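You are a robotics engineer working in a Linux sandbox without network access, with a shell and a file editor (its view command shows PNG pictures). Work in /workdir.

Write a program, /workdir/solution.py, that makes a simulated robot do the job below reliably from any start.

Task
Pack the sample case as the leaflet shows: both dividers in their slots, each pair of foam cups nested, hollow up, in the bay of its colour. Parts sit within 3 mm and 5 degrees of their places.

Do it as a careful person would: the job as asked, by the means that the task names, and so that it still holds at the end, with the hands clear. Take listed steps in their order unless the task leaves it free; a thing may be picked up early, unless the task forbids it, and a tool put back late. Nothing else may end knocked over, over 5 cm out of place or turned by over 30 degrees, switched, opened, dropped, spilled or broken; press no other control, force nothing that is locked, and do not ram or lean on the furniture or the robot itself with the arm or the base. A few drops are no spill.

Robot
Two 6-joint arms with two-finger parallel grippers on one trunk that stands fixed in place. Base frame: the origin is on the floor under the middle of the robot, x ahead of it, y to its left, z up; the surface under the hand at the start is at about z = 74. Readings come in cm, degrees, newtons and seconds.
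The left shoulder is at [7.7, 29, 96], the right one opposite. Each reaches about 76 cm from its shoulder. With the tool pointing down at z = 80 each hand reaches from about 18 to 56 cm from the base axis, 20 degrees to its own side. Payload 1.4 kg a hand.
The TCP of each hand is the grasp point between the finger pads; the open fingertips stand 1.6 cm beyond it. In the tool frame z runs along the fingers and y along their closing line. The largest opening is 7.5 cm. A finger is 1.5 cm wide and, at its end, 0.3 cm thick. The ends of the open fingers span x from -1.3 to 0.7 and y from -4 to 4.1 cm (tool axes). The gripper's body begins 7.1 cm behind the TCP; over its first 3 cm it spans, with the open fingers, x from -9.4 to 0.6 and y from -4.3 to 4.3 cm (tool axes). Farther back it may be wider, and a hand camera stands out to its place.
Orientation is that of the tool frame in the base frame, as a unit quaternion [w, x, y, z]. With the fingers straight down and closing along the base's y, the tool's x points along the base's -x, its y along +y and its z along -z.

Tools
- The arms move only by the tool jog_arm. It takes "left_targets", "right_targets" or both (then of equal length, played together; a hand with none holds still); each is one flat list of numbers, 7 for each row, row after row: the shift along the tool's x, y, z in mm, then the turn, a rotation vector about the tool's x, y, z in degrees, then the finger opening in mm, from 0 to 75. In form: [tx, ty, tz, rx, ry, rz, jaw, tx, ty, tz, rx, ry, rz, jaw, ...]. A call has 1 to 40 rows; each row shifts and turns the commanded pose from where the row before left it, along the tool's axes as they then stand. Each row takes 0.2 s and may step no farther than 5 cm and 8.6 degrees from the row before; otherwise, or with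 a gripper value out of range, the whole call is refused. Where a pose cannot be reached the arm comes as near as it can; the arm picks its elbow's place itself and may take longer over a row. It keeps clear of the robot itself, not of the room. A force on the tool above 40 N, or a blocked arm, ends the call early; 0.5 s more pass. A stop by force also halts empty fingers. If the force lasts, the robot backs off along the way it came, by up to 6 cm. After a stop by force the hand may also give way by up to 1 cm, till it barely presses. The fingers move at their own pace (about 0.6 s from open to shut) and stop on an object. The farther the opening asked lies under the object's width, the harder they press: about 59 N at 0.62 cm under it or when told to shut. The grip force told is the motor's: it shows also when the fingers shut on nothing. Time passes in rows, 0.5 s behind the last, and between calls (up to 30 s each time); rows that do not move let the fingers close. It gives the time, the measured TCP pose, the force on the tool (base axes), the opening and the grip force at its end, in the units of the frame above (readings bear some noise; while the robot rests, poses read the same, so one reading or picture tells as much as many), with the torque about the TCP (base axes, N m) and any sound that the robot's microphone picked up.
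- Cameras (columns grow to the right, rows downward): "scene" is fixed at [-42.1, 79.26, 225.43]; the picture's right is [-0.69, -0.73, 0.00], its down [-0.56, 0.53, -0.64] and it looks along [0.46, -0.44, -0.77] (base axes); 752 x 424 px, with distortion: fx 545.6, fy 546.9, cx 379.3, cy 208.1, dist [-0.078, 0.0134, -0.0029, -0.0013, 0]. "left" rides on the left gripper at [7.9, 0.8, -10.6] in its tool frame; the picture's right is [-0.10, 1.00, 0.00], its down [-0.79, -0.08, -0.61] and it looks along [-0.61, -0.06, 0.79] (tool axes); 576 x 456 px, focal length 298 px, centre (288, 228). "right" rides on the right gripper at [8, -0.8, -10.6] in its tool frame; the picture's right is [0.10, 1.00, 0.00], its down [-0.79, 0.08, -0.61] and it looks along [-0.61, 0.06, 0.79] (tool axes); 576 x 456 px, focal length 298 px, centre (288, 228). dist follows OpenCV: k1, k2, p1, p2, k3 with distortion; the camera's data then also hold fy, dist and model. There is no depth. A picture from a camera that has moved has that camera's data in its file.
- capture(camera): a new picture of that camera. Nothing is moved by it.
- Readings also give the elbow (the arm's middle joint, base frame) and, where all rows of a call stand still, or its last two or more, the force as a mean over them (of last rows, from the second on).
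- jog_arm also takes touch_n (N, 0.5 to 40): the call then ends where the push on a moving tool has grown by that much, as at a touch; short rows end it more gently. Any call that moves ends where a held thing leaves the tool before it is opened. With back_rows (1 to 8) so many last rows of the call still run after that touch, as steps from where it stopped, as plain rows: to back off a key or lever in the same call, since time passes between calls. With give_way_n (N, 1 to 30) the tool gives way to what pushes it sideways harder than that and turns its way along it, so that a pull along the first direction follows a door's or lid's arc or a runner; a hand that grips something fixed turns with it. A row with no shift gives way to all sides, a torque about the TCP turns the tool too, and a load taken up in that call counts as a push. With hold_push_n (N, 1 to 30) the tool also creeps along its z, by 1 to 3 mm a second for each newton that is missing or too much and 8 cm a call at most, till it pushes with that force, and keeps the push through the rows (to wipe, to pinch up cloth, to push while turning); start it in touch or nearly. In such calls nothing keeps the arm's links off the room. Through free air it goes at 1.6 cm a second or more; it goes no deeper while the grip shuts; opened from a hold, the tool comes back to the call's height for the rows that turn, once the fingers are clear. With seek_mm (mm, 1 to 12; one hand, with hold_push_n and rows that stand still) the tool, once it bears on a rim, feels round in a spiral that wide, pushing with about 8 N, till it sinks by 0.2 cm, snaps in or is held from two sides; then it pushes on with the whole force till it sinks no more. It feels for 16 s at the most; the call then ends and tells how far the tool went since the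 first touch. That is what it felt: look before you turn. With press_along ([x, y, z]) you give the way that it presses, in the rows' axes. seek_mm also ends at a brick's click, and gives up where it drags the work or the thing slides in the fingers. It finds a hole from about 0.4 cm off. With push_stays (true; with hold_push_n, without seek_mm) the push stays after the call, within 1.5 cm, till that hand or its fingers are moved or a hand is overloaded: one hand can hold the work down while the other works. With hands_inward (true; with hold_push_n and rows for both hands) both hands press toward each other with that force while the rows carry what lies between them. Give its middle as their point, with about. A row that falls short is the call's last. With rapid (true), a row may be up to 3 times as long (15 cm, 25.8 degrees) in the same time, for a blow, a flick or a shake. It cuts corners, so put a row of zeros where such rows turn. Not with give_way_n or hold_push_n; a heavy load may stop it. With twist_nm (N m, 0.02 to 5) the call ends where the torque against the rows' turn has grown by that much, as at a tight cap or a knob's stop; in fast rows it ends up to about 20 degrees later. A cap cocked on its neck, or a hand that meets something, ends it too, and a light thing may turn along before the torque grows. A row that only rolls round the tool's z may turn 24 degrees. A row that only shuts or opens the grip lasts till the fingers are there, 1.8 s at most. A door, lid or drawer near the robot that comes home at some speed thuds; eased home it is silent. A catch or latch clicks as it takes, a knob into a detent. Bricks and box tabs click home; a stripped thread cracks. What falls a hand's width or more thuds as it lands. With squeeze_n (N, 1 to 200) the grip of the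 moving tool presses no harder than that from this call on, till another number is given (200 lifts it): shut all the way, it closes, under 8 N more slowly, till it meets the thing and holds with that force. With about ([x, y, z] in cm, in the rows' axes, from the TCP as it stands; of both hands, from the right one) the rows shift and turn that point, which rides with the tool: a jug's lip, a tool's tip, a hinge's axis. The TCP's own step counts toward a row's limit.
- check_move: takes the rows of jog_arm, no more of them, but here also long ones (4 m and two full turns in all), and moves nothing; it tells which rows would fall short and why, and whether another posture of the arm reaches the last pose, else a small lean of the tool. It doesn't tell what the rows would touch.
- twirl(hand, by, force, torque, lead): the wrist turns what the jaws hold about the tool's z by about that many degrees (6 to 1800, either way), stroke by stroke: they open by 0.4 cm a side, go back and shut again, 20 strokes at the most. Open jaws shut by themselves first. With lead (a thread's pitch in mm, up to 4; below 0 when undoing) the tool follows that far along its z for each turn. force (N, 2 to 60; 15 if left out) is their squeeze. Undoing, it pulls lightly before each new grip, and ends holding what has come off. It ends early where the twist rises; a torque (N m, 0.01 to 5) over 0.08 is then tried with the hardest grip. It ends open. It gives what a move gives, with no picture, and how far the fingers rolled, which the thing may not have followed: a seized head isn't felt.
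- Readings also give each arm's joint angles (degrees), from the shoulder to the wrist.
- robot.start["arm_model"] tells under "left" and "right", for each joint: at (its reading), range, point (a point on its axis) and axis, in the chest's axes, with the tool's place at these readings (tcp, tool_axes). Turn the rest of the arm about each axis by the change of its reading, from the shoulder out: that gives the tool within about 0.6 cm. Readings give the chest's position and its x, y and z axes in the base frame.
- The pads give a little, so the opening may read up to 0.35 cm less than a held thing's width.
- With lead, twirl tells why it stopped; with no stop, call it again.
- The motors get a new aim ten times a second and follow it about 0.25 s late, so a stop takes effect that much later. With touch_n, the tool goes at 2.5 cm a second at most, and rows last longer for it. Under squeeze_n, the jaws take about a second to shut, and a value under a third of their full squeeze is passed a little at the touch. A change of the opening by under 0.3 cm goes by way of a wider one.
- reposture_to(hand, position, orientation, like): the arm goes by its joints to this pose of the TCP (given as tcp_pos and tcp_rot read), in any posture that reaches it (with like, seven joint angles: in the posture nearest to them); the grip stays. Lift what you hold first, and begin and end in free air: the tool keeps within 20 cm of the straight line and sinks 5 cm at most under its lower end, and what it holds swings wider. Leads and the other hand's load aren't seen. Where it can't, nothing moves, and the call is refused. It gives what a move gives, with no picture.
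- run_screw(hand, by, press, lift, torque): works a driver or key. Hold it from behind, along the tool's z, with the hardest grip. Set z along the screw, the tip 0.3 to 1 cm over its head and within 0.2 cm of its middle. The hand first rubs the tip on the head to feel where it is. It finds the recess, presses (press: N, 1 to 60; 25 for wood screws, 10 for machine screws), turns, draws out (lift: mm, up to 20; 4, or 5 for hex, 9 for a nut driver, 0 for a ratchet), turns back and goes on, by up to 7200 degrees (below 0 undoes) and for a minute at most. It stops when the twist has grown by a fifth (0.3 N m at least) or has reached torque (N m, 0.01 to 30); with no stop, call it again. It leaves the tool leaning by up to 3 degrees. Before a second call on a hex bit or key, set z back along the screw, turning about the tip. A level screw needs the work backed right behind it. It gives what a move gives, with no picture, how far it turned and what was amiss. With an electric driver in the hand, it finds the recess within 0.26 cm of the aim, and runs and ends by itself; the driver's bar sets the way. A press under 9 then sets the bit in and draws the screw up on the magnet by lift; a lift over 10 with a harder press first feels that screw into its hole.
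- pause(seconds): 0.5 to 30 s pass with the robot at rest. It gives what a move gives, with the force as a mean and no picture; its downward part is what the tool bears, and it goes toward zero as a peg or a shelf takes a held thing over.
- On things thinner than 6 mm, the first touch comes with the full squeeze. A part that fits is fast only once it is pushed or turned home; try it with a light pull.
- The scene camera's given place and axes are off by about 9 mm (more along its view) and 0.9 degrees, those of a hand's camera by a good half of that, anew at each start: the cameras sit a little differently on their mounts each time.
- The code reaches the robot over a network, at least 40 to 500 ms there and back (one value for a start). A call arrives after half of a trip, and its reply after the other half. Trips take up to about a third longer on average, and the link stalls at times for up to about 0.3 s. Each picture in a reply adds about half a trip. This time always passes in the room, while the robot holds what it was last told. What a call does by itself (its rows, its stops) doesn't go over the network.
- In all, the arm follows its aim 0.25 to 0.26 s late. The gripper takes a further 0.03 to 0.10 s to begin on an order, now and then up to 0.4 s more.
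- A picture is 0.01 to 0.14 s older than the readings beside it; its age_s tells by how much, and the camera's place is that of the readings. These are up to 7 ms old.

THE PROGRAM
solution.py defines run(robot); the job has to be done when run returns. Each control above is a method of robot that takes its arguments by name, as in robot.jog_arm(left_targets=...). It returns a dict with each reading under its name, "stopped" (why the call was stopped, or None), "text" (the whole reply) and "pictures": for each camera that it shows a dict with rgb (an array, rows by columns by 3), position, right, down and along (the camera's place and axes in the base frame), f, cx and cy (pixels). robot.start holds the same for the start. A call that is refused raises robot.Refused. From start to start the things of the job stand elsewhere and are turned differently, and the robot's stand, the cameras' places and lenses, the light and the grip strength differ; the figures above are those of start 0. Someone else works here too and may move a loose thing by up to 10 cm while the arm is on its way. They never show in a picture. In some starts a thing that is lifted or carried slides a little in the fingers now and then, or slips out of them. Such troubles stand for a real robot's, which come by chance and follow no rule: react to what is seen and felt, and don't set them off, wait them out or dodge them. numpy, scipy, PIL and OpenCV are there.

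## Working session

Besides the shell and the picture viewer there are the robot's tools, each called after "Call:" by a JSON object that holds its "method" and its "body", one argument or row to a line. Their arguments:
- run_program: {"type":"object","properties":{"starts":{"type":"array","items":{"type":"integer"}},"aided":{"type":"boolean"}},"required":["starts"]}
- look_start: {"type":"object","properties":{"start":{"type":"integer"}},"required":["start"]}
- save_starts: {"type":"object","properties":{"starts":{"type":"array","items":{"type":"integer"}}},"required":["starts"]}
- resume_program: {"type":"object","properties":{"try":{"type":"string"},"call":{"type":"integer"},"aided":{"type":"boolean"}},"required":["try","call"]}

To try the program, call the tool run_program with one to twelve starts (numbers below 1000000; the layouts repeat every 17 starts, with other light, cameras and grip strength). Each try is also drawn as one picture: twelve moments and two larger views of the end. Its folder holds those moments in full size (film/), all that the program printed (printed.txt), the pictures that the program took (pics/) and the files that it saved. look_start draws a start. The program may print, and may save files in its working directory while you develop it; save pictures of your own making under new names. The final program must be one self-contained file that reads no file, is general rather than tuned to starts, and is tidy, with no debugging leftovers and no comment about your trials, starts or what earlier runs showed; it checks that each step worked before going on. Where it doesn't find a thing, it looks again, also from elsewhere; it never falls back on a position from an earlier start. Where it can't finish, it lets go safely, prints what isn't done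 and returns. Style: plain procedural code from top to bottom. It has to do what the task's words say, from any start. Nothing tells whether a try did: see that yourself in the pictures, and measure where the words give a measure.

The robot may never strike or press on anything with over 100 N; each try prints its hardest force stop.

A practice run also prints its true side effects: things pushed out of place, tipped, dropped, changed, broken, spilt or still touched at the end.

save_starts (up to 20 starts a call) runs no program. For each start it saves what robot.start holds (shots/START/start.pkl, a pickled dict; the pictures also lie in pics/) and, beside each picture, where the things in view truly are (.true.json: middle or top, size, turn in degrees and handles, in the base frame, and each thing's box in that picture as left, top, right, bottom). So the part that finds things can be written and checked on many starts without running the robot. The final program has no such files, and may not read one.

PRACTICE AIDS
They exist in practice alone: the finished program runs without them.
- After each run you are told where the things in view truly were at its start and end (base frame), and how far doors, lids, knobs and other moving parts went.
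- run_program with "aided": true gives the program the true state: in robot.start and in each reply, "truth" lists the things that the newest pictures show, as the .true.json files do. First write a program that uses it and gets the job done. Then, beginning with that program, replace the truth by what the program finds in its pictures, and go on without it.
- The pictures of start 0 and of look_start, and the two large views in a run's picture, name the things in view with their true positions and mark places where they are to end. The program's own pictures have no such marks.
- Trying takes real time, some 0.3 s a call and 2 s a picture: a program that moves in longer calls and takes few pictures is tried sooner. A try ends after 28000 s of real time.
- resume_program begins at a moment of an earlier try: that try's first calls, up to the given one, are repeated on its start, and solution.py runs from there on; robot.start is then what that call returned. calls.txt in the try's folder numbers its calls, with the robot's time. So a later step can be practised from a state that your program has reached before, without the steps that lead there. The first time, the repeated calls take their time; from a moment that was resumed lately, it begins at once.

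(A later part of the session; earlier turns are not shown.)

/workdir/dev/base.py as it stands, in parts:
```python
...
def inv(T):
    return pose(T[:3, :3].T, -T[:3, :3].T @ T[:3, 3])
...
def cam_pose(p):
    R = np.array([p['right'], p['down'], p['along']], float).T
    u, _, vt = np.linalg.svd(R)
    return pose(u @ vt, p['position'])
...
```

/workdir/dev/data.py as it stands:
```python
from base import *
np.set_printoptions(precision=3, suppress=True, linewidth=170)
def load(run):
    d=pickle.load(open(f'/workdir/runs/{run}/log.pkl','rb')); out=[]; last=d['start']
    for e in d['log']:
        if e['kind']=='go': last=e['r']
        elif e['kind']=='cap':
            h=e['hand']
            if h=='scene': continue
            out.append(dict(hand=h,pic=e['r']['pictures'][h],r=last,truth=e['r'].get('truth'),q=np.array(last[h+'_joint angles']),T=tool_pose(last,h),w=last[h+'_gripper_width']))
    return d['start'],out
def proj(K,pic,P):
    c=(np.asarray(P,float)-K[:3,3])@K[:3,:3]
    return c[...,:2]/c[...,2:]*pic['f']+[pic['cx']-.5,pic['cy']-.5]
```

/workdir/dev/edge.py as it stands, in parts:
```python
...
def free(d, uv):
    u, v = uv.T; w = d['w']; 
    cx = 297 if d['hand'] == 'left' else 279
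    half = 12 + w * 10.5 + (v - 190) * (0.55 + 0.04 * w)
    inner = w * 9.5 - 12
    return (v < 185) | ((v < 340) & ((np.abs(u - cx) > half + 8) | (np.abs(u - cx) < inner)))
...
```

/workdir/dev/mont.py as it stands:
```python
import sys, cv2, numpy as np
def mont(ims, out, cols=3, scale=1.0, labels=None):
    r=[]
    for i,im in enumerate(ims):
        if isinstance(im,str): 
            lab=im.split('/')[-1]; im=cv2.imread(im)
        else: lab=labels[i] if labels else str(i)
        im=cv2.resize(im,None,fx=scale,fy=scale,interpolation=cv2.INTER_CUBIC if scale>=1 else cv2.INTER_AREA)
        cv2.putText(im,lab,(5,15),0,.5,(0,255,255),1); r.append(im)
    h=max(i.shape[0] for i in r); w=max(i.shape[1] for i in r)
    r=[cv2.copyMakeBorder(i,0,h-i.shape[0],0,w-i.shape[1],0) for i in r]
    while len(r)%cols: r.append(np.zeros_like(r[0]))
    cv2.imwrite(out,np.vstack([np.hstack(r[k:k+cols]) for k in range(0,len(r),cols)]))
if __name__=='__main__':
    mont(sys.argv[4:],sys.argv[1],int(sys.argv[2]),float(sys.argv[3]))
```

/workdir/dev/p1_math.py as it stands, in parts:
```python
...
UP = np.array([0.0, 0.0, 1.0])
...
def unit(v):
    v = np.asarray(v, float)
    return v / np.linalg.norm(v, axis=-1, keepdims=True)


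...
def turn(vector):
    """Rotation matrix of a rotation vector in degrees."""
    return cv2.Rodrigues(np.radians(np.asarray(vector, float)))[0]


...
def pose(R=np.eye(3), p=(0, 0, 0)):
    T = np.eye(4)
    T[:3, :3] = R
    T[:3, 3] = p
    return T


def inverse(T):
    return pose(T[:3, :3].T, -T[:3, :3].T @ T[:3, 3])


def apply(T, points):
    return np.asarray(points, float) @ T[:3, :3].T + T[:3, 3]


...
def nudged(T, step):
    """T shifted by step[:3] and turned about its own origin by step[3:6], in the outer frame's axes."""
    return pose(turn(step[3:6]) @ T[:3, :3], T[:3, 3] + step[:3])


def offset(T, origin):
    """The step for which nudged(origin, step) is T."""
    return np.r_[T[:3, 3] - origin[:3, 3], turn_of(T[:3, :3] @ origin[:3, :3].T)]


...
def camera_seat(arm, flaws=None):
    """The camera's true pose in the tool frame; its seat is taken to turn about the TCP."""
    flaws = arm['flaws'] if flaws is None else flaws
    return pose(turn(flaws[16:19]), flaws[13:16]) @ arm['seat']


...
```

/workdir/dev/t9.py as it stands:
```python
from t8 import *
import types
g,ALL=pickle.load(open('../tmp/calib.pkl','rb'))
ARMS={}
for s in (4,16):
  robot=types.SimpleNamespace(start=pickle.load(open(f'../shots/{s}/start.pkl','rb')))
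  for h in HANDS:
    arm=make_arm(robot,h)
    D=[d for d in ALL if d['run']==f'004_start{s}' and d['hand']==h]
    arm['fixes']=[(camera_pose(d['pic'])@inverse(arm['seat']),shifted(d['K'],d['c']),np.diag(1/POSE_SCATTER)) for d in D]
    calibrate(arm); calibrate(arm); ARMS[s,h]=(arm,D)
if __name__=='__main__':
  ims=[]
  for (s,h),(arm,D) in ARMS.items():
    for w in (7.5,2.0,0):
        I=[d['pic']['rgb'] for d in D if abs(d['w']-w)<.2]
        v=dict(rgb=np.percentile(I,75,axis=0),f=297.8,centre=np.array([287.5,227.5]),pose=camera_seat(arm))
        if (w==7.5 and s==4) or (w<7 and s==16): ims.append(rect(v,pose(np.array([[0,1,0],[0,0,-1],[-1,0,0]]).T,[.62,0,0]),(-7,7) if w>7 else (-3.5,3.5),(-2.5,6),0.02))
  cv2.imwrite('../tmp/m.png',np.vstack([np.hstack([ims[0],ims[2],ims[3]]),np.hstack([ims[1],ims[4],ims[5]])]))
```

View /workdir/tmp/m.png

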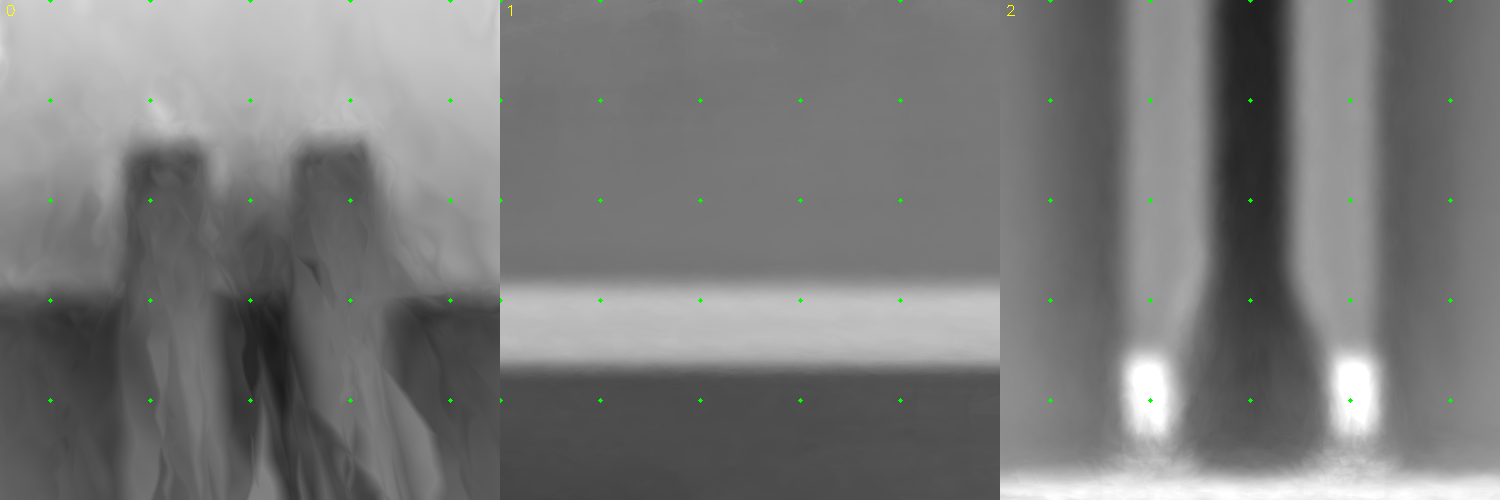

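```bash
cd /workdir/dev
python3 - <<'EOF'
from data import *
def ray(s,uv):
    p=pickle.load(open(f'../shots/{s}/start.pkl','rb'))['pictures']['scene']; K=cam_pose(p)
    n=cv2.undistortPoints(np.array([[uv]],float),np.array([[p['f'],0,p['cx']],[0,p['fy'],p['cy']],[0,0,1]]),np.array(p['dist']))[0,0]
    return K[:3,3],unit(K[:3,:3]@np.r_[n,1])
def tri(obs):
    R=[ray(*o) for o in obs]; A=sum(np.eye(3)-np.outer(d,d) for _,d in R); return np.linalg.solve(A,sum((np.eye(3)-np.outer(d,d))@o for o,d in R))
print('front-left top',tri([(16,(398,385)),(4,(459,332)),(5,(388,314)),(0,(322,348)),(6,(386,308)),(9,(290,337))]))
print('front-left bottom',tri([(4,(460,360)),(5,(390,340)),(6,(386,326))]))
print('back-left top',tri([(4,(631,372)),(5,(556,344)),(0,(386,409)),(6,(512,333))]))
EOF
cat > p3_shapes.py <<'EOF'


# ---------------------------------------------------------------- shapes
# The world frame sits on the board under the middle of the case, x pointing away from the robot. Lengths are in cm.

CASE_OUT, CASE_IN, CASE_TOP, FLOOR = 11.8, 11.4, 5.0, 0.42
BAY, CARD, DISC, DISC_SHIFT = 5.8, 4.51, 3.07, 1.09
PLATE = np.array([11.25, 0.15, 2.2])
CUP_OUTSIDE = np.array([[1.0, 0.0], [2.75, 0.75], [4.1, 1.95], [5.0, 3.38], [4.67, 3.6]])
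CUP_INSIDE = np.array([[0.0, 0.4], [0.9, 0.4], [2.55, 1.1], [3.8, 2.2], [4.67, 3.6]])
STRIPE = 0.45
WALLS = [(pose(turn([0, 0, 90 * k])) @ pose(p=[11.6, 0, 2.5]), np.array([0.2, CASE_OUT, 2.5])) for k in range(4)]
# Sections of a finger: z, its two edges in x, its inner and outer face beyond the jaw's opening.
FINGER = np.array([[1.5, -0.35, 0.62, 0.0, 0.2], [-1.3, -3.2, 0.62, 0.1, 0.65], [-3.5, -5.8, 0.62, 0.2, 1.6],
                   [-4.7, -9.7, 0.62, 0.25, 2.15], [-6.0, -9.9, 0.62, 0.3, 2.4]])


def ring(radius, z, count):
    a = np.arange(count) * 2 * np.pi / count
    return np.c_[radius * np.cos(a), radius * np.sin(a), np.full(count, z)]


def corners(half):
    return np.array([[x, y, z] for x in (-1, 1) for y in (-1, 1) for z in (-1, 1)]) * half


def edge(a, b, side, step=0.5):
    """Samples of a straight edge as rows of point, direction, and the way to its bright or inner side."""
    a, b = np.asarray(a, float), np.asarray(b, float)
    n = max(1, int(np.linalg.norm(b - a) / step))
    t = (np.arange(n)[:, None] + 0.5) / n
    return np.c_[a + t * (b - a), np.tile(unit(b - a), (n, 1)), np.tile(side, (n, 1))]


def moved_edges(T, edges):
    R = T[:3, :3]
    return np.c_[apply(T, edges[:, :3]), edges[:, 3:6] @ R.T, edges[:, 6:9] @ R.T]


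def fourfold(edges):
    return np.vstack([moved_edges(pose(turn([0, 0, 90 * k])), edges) for k in range(4)])


def floor_edges():
    card = fourfold(edge([CARD, -4.2, 0], [CARD, 4.2, 0], [-1, 0, 0]))
    out = ring(1, 0, 32)
    disc = np.c_[DISC * out + [DISC_SHIFT, 0, 0], np.cross(UP, out), out]
    return np.vstack([moved_edges(pose(p=[x, y, FLOOR + 0.04]), np.vstack([card, disc]))
                      for x in (-BAY, BAY) for y in (-BAY, BAY)])


FLOOR_EDGES = floor_edges()
RIM_EDGES = fourfold(np.vstack([edge([CASE_OUT, -11.3, CASE_TOP], [CASE_OUT, 11.3, CASE_TOP], [-1, 0, 0]),
                                edge([CASE_IN, -11, CASE_TOP], [CASE_IN, 11, CASE_TOP], [1, 0, 0])]))
CUP_HULL = np.vstack([ring(r, z, int(8 * r) * 2) for r, z in CUP_OUTSIDE])


def finger_section(z, width, side):
    """The four corners of a finger's cross-section at tool height z."""
    x0, x1, inner, outer = [np.interp(-z, -FINGER[:, 0], FINGER[:, k]) for k in range(1, 5)]
    return np.array([[x, side * (width / 2 + y), z] for x in (x0, x1) for y in (inner, outer)])
EOF
cat > p4_see.py <<'EOF'


# ---------------------------------------------------------------- fitting shapes to pictures

GREY = np.ones(3) / 3
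COLOUR_AXES = np.array([GREY, [1.0, -1.0, 0.0], [0.4, 0.4, -0.8]])


def project(view, points):
    c = apply(inverse(view['pose']), points)
    return c[..., :2] / np.maximum(c[..., 2:], 0.5) * view['f'] + view['centre']


def sample(image, uv):
    flat = np.asarray(uv, np.float32).reshape(-1, uv.shape[-2], 2)
    values = cv2.remap(image, flat[..., 0], flat[..., 1], cv2.INTER_LINEAR, borderMode=cv2.BORDER_REPLICATE)
    return values.reshape(uv.shape[:-1] + image.shape[2:])


def prepare(view, seat):
    """Add the smoothed picture and the mask of the pixels that the hand itself leaves free."""
    view['image'] = cv2.GaussianBlur(view['rgb'].astype(np.float32), (0, 0), 0.7)
    own = dict(view, pose=seat)
    pieces = [np.vstack([finger_section(z, view['width'], side) for z in pair])
              for side in (-1, 1) for pair in zip(FINGER[:-1, 0], FINGER[1:, 0])]
    pieces.append(corners([5.3, 4.6, 2.3]) + [-4.6, 0, -8])
    mask = np.zeros(view['rgb'].shape[:2], np.uint8)
    for piece in pieces:
        cv2.fillConvexPoly(mask, cv2.convexHull(np.round(project(own, piece)).astype(np.int32)), 1)
    mask[[0, -1]] = mask[:, [0, -1]] = 1
    view['free'] = (1 - cv2.dilate(mask, np.ones((7, 7), np.uint8))).astype(np.float32)
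    return view


def hidden(points, eye, boxes=(), cups=()):
    """Which points lie behind a box (pose, half size) or a cup (pose), seen from the eye."""
    out = np.zeros(len(points), bool)
    for T, half in boxes:
        a = apply(inverse(T), points)
        d = apply(inverse(T), eye) - a + 1e-9
        t = (np.array([-1, 1])[:, None, None] * (half - 0.03) - a) / d
        near, far = t.min(0).max(1), t.max(0).min(1)
        out |= (near < far) & (far > 0) & (near < 1)
    for T in cups:
        a = apply(inverse(T), points)
        d = apply(inverse(T), eye) - a + 1e-9
        for radius, z in CUP_OUTSIDE[1:4]:
            t = (z - a[:, 2]) / d[:, 2]
            out |= (t > 0) & (t < 1) & (np.linalg.norm(a[:, :2] + t[:, None] * d[:, :2], axis=1) < radius + 0.2)
    return out


def in_sight(view, points):
    ahead = (points - view['pose'][:3, 3]) @ view['pose'][:3, 2] > 2
    return ahead & (sample(view['free'], project(view, points)) > 0.9)


def edges_in_picture(view, edges):
    """Pixel, direction and normal (toward the marked side) of each edge sample."""
    uv = project(view, edges[:, :3])
    along = unit(project(view, edges[:, :3] + 0.01 * edges[:, 3:6]) - uv + 1e-12)
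    normal = np.c_[-along[:, 1], along[:, 0]]
    flip = ((project(view, edges[:, :3] + 0.01 * edges[:, 6:9]) - uv) * normal).sum(1) < 0
    normal[flip] *= -1
    return uv, along, normal


def tone(rgb):
    """Brightness (logarithmic) and two tints, scaled so that shading counts little."""
    c = rgb @ COLOUR_AXES.T
    return np.concatenate([0.5 * np.log(c[..., :1] + 20), 1.5 * c[..., 1:] / (c[..., :1] + 30)], axis=-1)


def match_edges(view, edges, reach, key=None, inside=None):
    """The picture's edge next to each sample: a rise of the colour mix `key` toward the marked side, or else any
    change of colour, the more readily where the marked side has the tone `inside`."""
    uv, along, normal = edges_in_picture(view, edges)
    s = np.arange(-reach - 2, reach + 2.01, 0.5)
    line = uv[:, None] + s[:, None] * normal[:, None]
    profile = sum(sample(view['image'], line + k * along[:, None]) for k in (-1.2, 0, 1.2)) / 3
    slope = (profile[:, 2:] - profile[:, :-2]) / (profile.mean((1, 2))[:, None, None] + 20)
    slope = np.linalg.norm(slope @ COLOUR_AXES.T, axis=2) if key is None else slope @ key
    before, here, after = slope[:, 2:-4], slope[:, 3:-3], slope[:, 4:-2]
    s = s[4:-4]
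    score = np.sqrt(np.clip(here, 0, 0.1)) * ((here >= after) & (here > before) & (here > 0.012))
    score = score * np.exp(-(s / reach) ** 2)
    if inside is not None:
        score = score / (1 + ((tone(profile[:, 8:]) - inside) ** 2).sum(2) / 0.2 ** 2)
    k = score.argmax(1)
    i = np.arange(len(k))
    a, b, c = before[i, k], here[i, k], after[i, k]
    shift = s[k] + 0.25 * (a - c) / np.minimum(a - 2 * b + c, -1e-6)
    return uv + shift[:, None] * normal, normal, score[i, k] > 0


def fit_edges(T, expected, weight, views, outline, reaches):
    """Refine the pose T so that outline(T, view, reach), a list of (edges, key, inside), lies on the pictures' edges.
    `weight` ties it to the expected pose. Gives the pose, the share and count of samples met, and the information."""
    share, count, information = 0.0, 0, np.zeros((6, 6))
    for reach in reaches:
        slopes, misses, total = [], [], 0
        for view in views:
            for edges, key, inside in outline(T, view, reach):
                edges = edges[in_sight(view, edges[:, :3])] if len(edges) else edges
                if not len(edges):
                    continue
                total += len(edges)
                found, normal, good = match_edges(view, edges, reach, key, inside)
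                points, found, normal = edges[good, :3], found[good], normal[good]
                c = apply(inverse(view['pose']), points)
                pull = np.c_[normal, -(normal * c[:, :2]).sum(1) / c[:, 2]] * view['f'] / c[:, 2:]
                pull = pull @ view['pose'][:3, :3].T
                slopes.append(np.c_[pull, np.radians(np.cross(points - T[:3, 3], pull))])
                misses.append(((found - project(view, points)) * normal).sum(1))
        if sum(map(len, misses)) < 8:
            return T, 0.0, 0, information
        slopes, misses = np.vstack(slopes), np.concatenate(misses)
        tie, step = weight.T @ weight, np.zeros(6)
        for scale in np.array([0.5, 0.35, 0.25, 0.2, 0.2]) * max(reach, 2.5):
            trust = 1 / (1 + ((misses - slopes @ step) / scale) ** 2) / max(1, reach / 3) ** 2
            information = slopes.T @ (slopes * trust[:, None])
            step = np.linalg.solve(information + tie, slopes.T @ (trust * misses) + tie @ offset(expected, T))
        T = nudged(T, step)
        count = int((np.abs(misses - slopes @ step) < 0.8).sum())
        share = count / total
    return T, share, count, information


def loose(shift, angle):
    """Weight that lets a pose stray by about these cm and degrees (numbers or triples)."""
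    return np.diag(1 / np.r_[np.broadcast_to(shift, 3), np.broadcast_to(angle, 3)])


def cup_edges(T, view):
    """A cup's outline and the borders of its stripe, as far as the cup itself lets them be seen."""
    eye = apply(inverse(T), view['pose'][:3, 3])
    uv = project(view, apply(T, CUP_HULL))
    hull = CUP_HULL[cv2.convexHull(uv.astype(np.float32), returnPoints=False)[:, 0]]
    ahead = np.roll(hull, -1, 0) - hull
    long = np.linalg.norm(ahead, axis=1) > 0.9
    along = np.vstack([np.cross(UP, hull), ahead[long]])
    points = np.vstack([hull, hull[long] + ahead[long] / 2])
    outline = np.c_[points, unit(along), [0, 0, 2.3] - points]
    x = np.arange(-4.5, 4.6, 0.3)
    stripe = []
    for side in (-1, 1):
        points = np.c_[x, np.full(len(x), side * STRIPE), np.interp(np.hypot(x, STRIPE), *CUP_INSIDE.T)]
        through = points + (eye - points) * ((CUP_INSIDE[-1, 1] - points[:, 2]) / (eye[2] - points[:, 2]))[:, None]
        rows = np.c_[points, unit(np.gradient(points, axis=0)), np.tile([0, side, 0], (len(x), 1))]
        stripe.append(rows[(np.linalg.norm(through[:, :2], axis=1) < 4.55) & (eye[2] > 4)])
    return moved_edges(T, outline), moved_edges(T, np.vstack(stripe))
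EOF
cat > t11.py <<'EOF'
# bundle-fit the cup's profile on cups whose true poses are known
for f in ('p1_math','p2_move','p3_shapes','p4_see'): exec(open(f+'.py').read())
import pickle,types,json
np.set_printoptions(precision=2, suppress=True, linewidth=170)
from t9 import ARMS
OBS=[]
for (s,h),(arm,D) in ARMS.items():
    c=D[0]['c']; tr=json.load(open(f'../shots/{s}/pics/000_scene.true.json'))['things']
    cups=[pose(turn([0,0,t['yaw']]),np.array(t['centre'])-c-[0,0,1.8]) for t in tr if t['name']=='foam cup']
    for d in D:
        v=prepare(dict(rgb=d['pic']['rgb'],f=297.8,centre=np.array([287.5,227.5]),pose=d['K'],width=d['w']),camera_seat(arm))
        for i,T in enumerate(cups):
            if np.linalg.norm(T[:3,3]-v['pose'][:3,3])<30 and in_sight(v,apply(T,CUP_HULL)).mean()>.5: OBS.append((v,T,[U for U in cups if U is not T],(s,i)))
V=pickle.load(open('../runs/005_start4/views.pkl','rb'))
print(len(OBS))
def setp(x):
    global CUP_HULL,STRIPE
    CUP_OUTSIDE[:]=x[:10].reshape(5,2); CUP_INSIDE[0,1]=x[11]; CUP_INSIDE[1:]=x[10:18].reshape(4,2); STRIPE=x[18]
    CUP_HULL=np.vstack([ring(r,z,n) for (r,z),n in zip(CUP_OUTSIDE,(16,44,64,80,74))])
x=np.r_[CUP_OUTSIDE.ravel(),CUP_INSIDE[1:].ravel(),STRIPE]; x0=x.copy(); setp(x)
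for reach in (3,2,2,1.5):
    A=[];b=[]
    for v,T,others,_ in OBS:
        for kind,e in enumerate(cup_edges(T,v)):
            if not len(e): continue
            e=e[in_sight(v,e[:,:3])&~hidden(e[:,:3],v['pose'][:3,3],WALLS,others)]
            if not len(e): continue
            m,n,g=match_edges(v,e,reach); e,m,n=e[g],m[g],n[g]
            if not len(e): continue
            L=apply(inverse(T),e[:,:3]); r=np.hypot(L[:,0],L[:,1]); u0=project(v,e[:,:3])
            dd=lambda D:((project(v,e[:,:3]+.01*D@T[:3,:3].T)-u0)*n).sum(1)/.01
            dr=dd(L*[1,1,0]/r[:,None]); dz=dd(np.tile(UP,(len(e),1))); Jm=np.zeros((len(e),19))
            if kind==0:
                k=np.abs(np.c_[r,L[:,2]][:,None]-CUP_OUTSIDE).sum(2); on=k.min(1)<.01; k=k.argmin(1); i=np.arange(len(e))
                Jm[i,2*k]=dr*on; Jm[i,2*k+1]=dz*on
            else:
                for k in range(4):
                    w=np.interp(r,CUP_INSIDE[:,0],np.eye(5)[k+1]+(k==0)*np.eye(5)[0]); sl=(np.interp(r+.01,*CUP_INSIDE.T)-np.interp(r-.01,*CUP_INSIDE.T))/.02
                    Jm[:,11+2*k]=w*dz; Jm[:,10+2*k]=-w*sl*dz
                Jm[:,18]=dd(np.sign(L[:,1:2])*[0,1,0])
            A.append(Jm); b.append(((m-u0)*n).sum(1))
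    A=np.vstack(A); b=np.concatenate(b); st=np.zeros(19)
    for _ in range(5):
        w=1/(1+((b-A@st)/.5)**2); st=np.linalg.solve(A.T@(A*w[:,None])+np.eye(19)*400,A.T@(w*b)+400*(x0-x))
    x=x+st; setp(x); print(len(b),np.median(np.abs(b)),x)
EOF
python3 t11.py
```

```text
front-left top [16.867 43.705 85.355]
front-left bottom [17.317 40.514 74.467]
back-left top [-6.903 42.968 85.381]
17
1670 1.1056207308921482 [1.   0.   2.79 0.69 4.16 1.89 5.05 3.55 4.75 3.76 0.93 0.6  2.56 1.07 3.87 2.15 4.75 3.55 0.5 ]
1833 0.5357884964005625 [1.   0.   2.8  0.69 4.17 1.89 5.05 3.61 4.77 3.77 0.93 0.62 2.57 1.06 3.88 2.14 4.74 3.56 0.5 ]
1841 0.49213282557293564 [1.   0.   2.8  0.69 4.18 1.9  5.04 3.63 4.75 3.77 0.93 0.62 2.57 1.06 3.89 2.14 4.74 3.56 0.51]
1822 0.486339894467959 [1.   0.   2.8  0.69 4.18 1.9  5.04 3.63 4.74 3.76 0.93 0.61 2.57 1.06 3.88 2.14 4.74 3.56 0.51]
```

```bash
cd /workdir/dev && python3 - <<'EOF'
from data import *
from mont import mont
import json
ims=[]
for s in (1,15,4,7):
    p=pickle.load(open(f'../shots/{s}/start.pkl','rb'))['pictures']['scene']; K=inv(cam_pose(p)); im=(255*(p['rgb'][...,::-1]/255.)**.7).astype(np.uint8).copy()
    c=np.array([t for t in json.load(open(f'../shots/{s}/pics/000_scene.true.json'))['things'] if t['name']=='sample case'][0]['centre'])*[1,1,0]
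    def ln(P,col):
        P=np.array(P,float); P=np.vstack([np.linspace(a,b,12) for a,b in zip(P,np.roll(P,-1,0))])
        uv=cv2.projectPoints(P@K[:3,:3].T+K[:3,3],np.zeros(3),np.zeros(3),np.array([[p['f'],0,p['cx']],[0,p['fy'],p['cy']],[0,0,1]]),np.array(p['dist']))[0][:,0]
        cv2.polylines(im,[(uv*4).astype(np.int32)],True,col,1,cv2.LINE_AA,2)
    ln([[16,42,86],[-8,42,86],[-8,-42,86],[16,-42,86]],(0,255,0)); ln([[16,42,86],[-8,42,86],[-8,42,80],[16,42,80]],(0,255,0))
    ln(c+[[-25,65,74],[45,65,74],[45,-65,74],[-25,-65,74]],(0,0,255))
    ln(c+[[13.5,33,74],[25.5,33,100.5],[25.5,-33,100.5],[13.5,-33,74]],(255,0,0))
    ims.append(im)
mont(ims,'../tmp/m.png',2,1)
EOF
```

```text
(no output)
```

View /workdir/tmp/m.png

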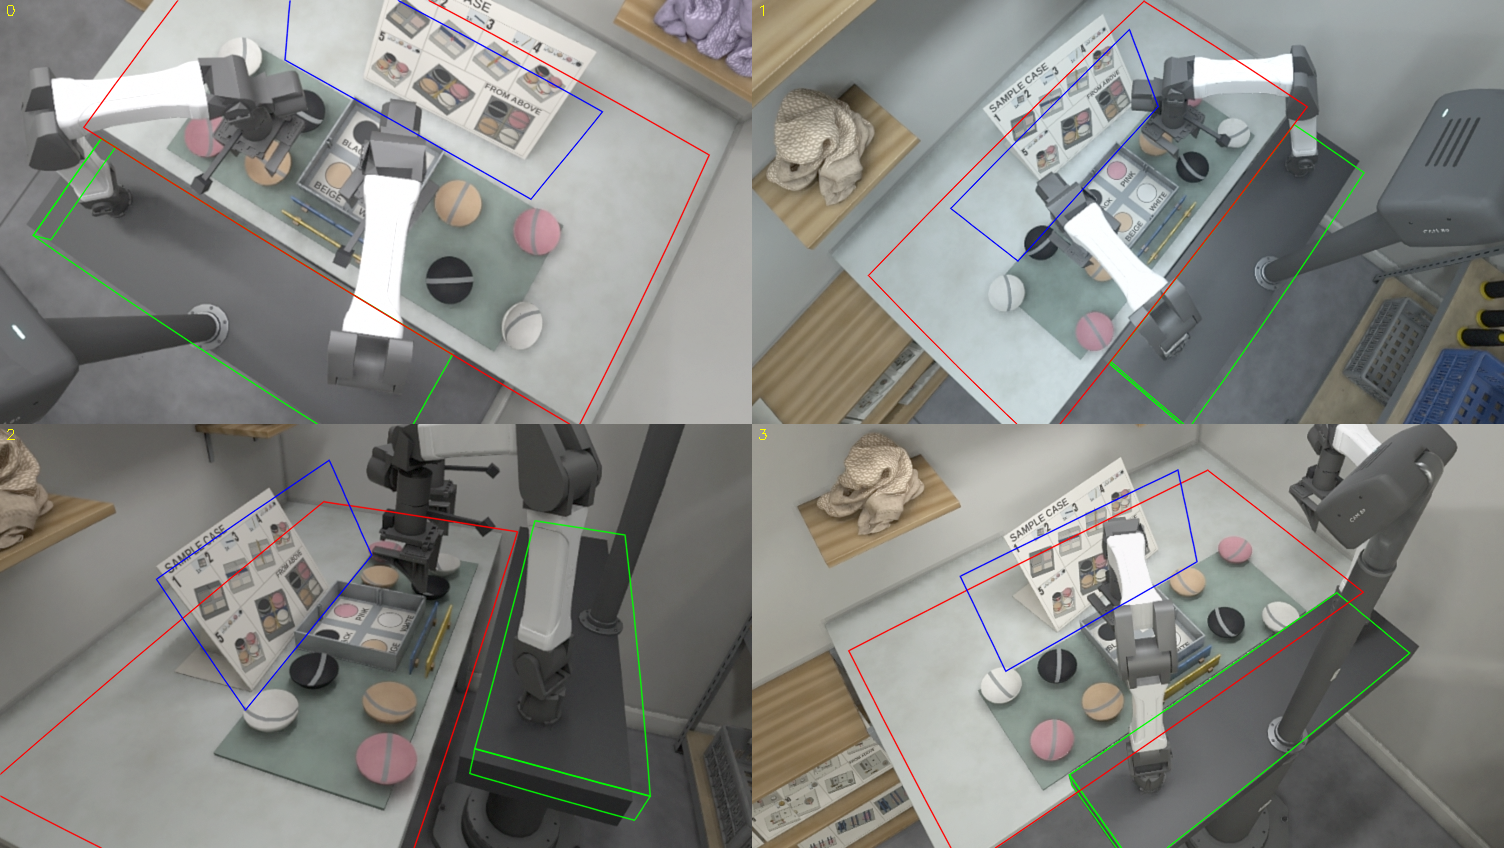

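```bash
cd /workdir; ls; ls dev runs; cat dev/p1_math.py
```

```text
dev
pics
runs
shots
solution.py
start0
tmp
dev:
base.py
data.py
e1.py
e2.py
edge.py
mont.py
move.py
p1_math.py
p2_move.py
p3_shapes.py
p4_see.py
t1.py
t10.py
t11.py
t2.py
t3.py
t4.py
t5.py
t6.py
t7.py
t8.py
t9.py
x3.py

runs:
002_start1
003_start4
004_start16
004_start4
005_start4
import cv2
import numpy as np
from scipy.optimize import least_squares
from scipy.spatial.transform import Rotation

HANDS = ('left', 'right')
UP = np.array([0.0, 0.0, 1.0])
DOWN = np.diag([-1.0, 1.0, -1.0])


# ---------------------------------------------------------------- poses

def unit(v):
    v = np.asarray(v, float)
    return v / np.linalg.norm(v, axis=-1, keepdims=True)


def wrap(angle, half=180.0):
    return (angle + half) % (2 * half) - half


def turn(vector):
    """Rotation matrix of a rotation vector in degrees."""
    return cv2.Rodrigues(np.radians(np.asarray(vector, float)))[0]


def turn_of(R):
    return np.degrees(Rotation.from_matrix(R[:3, :3]).as_rotvec())


def pose(R=np.eye(3), p=(0, 0, 0)):
    T = np.eye(4)
    T[:3, :3] = R
    T[:3, 3] = p
    return T


def inverse(T):
    return pose(T[:3, :3].T, -T[:3, :3].T @ T[:3, 3])


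def apply(T, points):
    return np.asarray(points, float) @ T[:3, :3].T + T[:3, 3]


def shifted(T, shift):
    return pose(T[:3, :3], T[:3, 3] + shift)


def nudged(T, step):
    """T shifted by step[:3] and turned about its own origin by step[3:6], in the outer frame's axes."""
    return pose(turn(step[3:6]) @ T[:3, :3], T[:3, 3] + step[:3])


def offset(T, origin):
    """The step for which nudged(origin, step) is T."""
    return np.r_[T[:3, 3] - origin[:3, 3], turn_of(T[:3, :3] @ origin[:3, :3].T)]


def square(R):
    u, _, vt = np.linalg.svd(np.asarray(R, float))
    return u @ vt


def heading(v):
    return np.degrees(np.arctan2(v[1], v[0]))


def bearing(angle):
    return np.array([np.cos(np.radians(angle)), np.sin(np.radians(angle)), 0.0])


def tilt_of(T):
    return np.degrees(np.arccos(np.clip(T[2, 2], -1, 1)))


def tool_at(p, yaw=0.0, pitch=0.0, roll=0.0):
    """Fingers down at p, camera looking toward the heading yaw; pitch swings the fingers that way."""
    return pose(turn([0, 0, yaw]) @ turn([0, -pitch, 0]) @ turn([roll, 0, 0]) @ DOWN, p)


# ---------------------------------------------------------------- the arms

# What an arm's readings miss: joint zeros (6), place and tilt of its base (5), sag of the wrist (2),
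# and the camera's seat (6). These are the spreads expected before anything is seen.
FLAW_SPREAD = np.array([2.5, 1, 1, 3.5, 2.5, 2.5, 2, 2, 1, 0.7, 0.7, 0.2, 0.2, 0.5, 0.5, 0.5, 0.6, 0.6, 0.6])
FLAW_USUAL = np.array([0, 0.6, 0, 0, 0, 0, 0, 0, 0.1, 0, -0.7, 0.4, 0.75, 0, 0, 0, 0, 0, 0])
POSE_SCATTER = np.array([0.05, 0.05, 0.05, 0.1, 0.1, 0.1])


def read_pose(reply, hand):
    w, x, y, z = reply[hand + '_tcp_rot']
    return pose(Rotation.from_quat([x, y, z, w]).as_matrix(), reply[hand + '_tcp_pos'])


def camera_pose(picture):
    return pose(square(np.array([picture['right'], picture['down'], picture['along']]).T), picture['position'])


def make_arm(robot, hand):
    """Link lengths and joint conventions from the arm model, and the arm's state."""
    start = robot.start
    model = start['arm_model'][hand]
    joints = [0, 1, 3, 4, 5, 6]
    point = np.array(model['point'], float)[joints] + start['chest position']
    axis = np.array(model['axis'], float)[joints]
    tool = pose(square(np.array(model['tool_axes']).T), np.add(model['tcp'], start['chest position']))
    wrist = point[4] + axis[4] * ((point[5] - point[4]) @ axis[4])
    side = unit(axis[1])
    arm = dict(robot=robot, hand=hand, side=1 if hand == 'left' else -1,
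               base=np.r_[point[0, :2], point[1, 2]], reach=(point[1] - point[0]) @ np.cross(side, UP),
               links=np.linalg.norm([point[2] - point[1], point[3] - point[2], wrist - point[3]], axis=1),
               wrist=apply(inverse(tool), wrist),
               sign=np.sign([axis[0, 2], 1, 1, 1, axis[4] @ np.cross(wrist - point[3], side), -axis[5] @ tool[:3, 2]]))
    zero = np.array(model['at'])[joints] - arm['sign'] * posture(arm, tool)
    limits = np.sort((np.array(model['range'])[joints] - zero[:, None]) * arm['sign'][:, None], axis=1)
    limits[2, 0] = max(limits[2, 0], 12)
    arm.update(limits=limits, flaws=FLAW_USUAL.copy(), usual=FLAW_USUAL.copy(), spread=FLAW_SPREAD.copy(), fixes=[],
               read=read_pose(start, hand), jaw=75.0, width=start[hand + '_gripper_width'], held=None)
    arm['seat'] = inverse(arm['read']) @ camera_pose(start['pictures'][hand])
    return arm


def posture(arm, T):
    """Joint angles (base, shoulder, elbow, wrist pitch, wrist yaw, roll) for tool poses as read; any leading shape."""
    R = T[..., :3, :3]
    wrist = T[..., :3, 3] + R @ arm['wrist'] - arm['base']
    upper, fore, last = arm['links']
    swing = np.arctan2(wrist[..., 1], wrist[..., 0])
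    local = np.cos(swing)[..., None] * R[..., 0, :] + np.sin(swing)[..., None] * R[..., 1, :]
    across = np.cos(swing)[..., None] * R[..., 1, :] - np.sin(swing)[..., None] * R[..., 0, :]
    pitch = np.arctan2(local[..., 2], R[..., 2, 2]) % (2 * np.pi)
    back = np.cos(pitch)[..., None] * local - np.sin(pitch)[..., None] * R[..., 2, :]
    r = np.hypot(wrist[..., 0], wrist[..., 1]) - arm['reach'] - last * np.sin(pitch)
    h = wrist[..., 2] - last * np.cos(pitch)
    elbow = np.arccos(np.clip((r * r + h * h - upper ** 2 - fore ** 2) / (2 * upper * fore), -1, 1))
    shoulder = np.arctan2(r, h) - np.arctan2(fore * np.sin(elbow), upper + fore * np.cos(elbow))
    return wrap(np.degrees(np.stack([swing, shoulder, elbow, pitch - shoulder - elbow,
                                     np.arcsin(np.clip(across[..., 2], -1, 1)),
                                     np.arctan2(back[..., 1], back[..., 0])], axis=-1)))


def skeleton(arm, q):
    """Tool pose as read, and the joints' axes and places, at joint angles q."""
    out = bearing(q[0])
    side = np.array([-out[1], out[0], 0.0])
    angles = np.radians(np.cumsum(q[1:4]))[:, None]
    links = np.sin(angles) * out + np.cos(angles) * UP
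    places = arm['base'] + np.cumsum(np.vstack([0 * out, arm['reach'] * out, links * arm['links'][:, None], 0 * out]), 0)
    back = np.cos(angles[2]) * out - np.sin(angles[2]) * UP
    yaw, roll = np.radians(q[4:6])
    z = np.cos(yaw) * links[2] + np.sin(yaw) * side
    y = np.cos(yaw) * side - np.sin(yaw) * links[2]
    R = np.array([np.cos(roll) * back - np.sin(roll) * y, np.sin(roll) * back + np.cos(roll) * y, z]).T
    return pose(R, places[5] - R @ arm['wrist']), np.array([UP, side, side, side, -back, -z]), places


def joint_room(arm, T):
    """Degrees left to the nearest joint limit; below zero where T cannot be reached."""
    q = posture(arm, T)
    return np.minimum(q - arm['limits'][:, 0], arm['limits'][:, 1] - q).min(-1)


def true_tool(arm, read=None, flaws=None):
    """Where the tool really is when it is read at the given pose (by default: now)."""
    read = arm['read'] if read is None else read
    flaws = arm['flaws'] if flaws is None else flaws
    q = posture(arm, read)
    _, axes, places = skeleton(arm, q)
    lever = apply(read, [-3.5, 0, -11]) - places[3:5]
    torque = 0.1 * (axes[3:5, 1] * lever[:, 0] - axes[3:5, 0] * lever[:, 1])
    T = skeleton(arm, q + flaws[:6] + np.r_[0, 0, 0, flaws[11:13] * torque, 0])[0]
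    tilt = turn([flaws[9], flaws[10], 0])
    return pose(tilt, arm['base'] - tilt @ arm['base'] + flaws[6:9]) @ T


def camera_seat(arm, flaws=None):
    """The camera's true pose in the tool frame; its seat is taken to turn about the TCP."""
    flaws = arm['flaws'] if flaws is None else flaws
    return pose(turn(flaws[16:19]), flaws[13:16]) @ arm['seat']


def reading_for(arm, T):
    """The pose to be read when the tool really is at T."""
    read = T
    for _ in range(4):
        if joint_room(arm, read) < 0 and posture(arm, read)[2] < 1:
            break
        read = read @ inverse(true_tool(arm, read)) @ T
    return read


def calibrate(arm):
    """Fit the arm's flaws to the camera poses that its pictures of the case have given."""
    def misfit(flaws):
        seat = camera_seat(arm, flaws)
        rows = [weight @ offset(true_tool(arm, read, flaws) @ seat, seen) for read, seen, weight in arm['fixes']]
        rows = [row / (1 + row @ row / 30) ** 0.25 for row in rows]
        return np.concatenate(rows + [(flaws - arm['usual']) / arm['spread']])
    arm['flaws'] = least_squares(misfit, arm['flaws'], x_scale=arm['spread'], max_nfev=6).x
```

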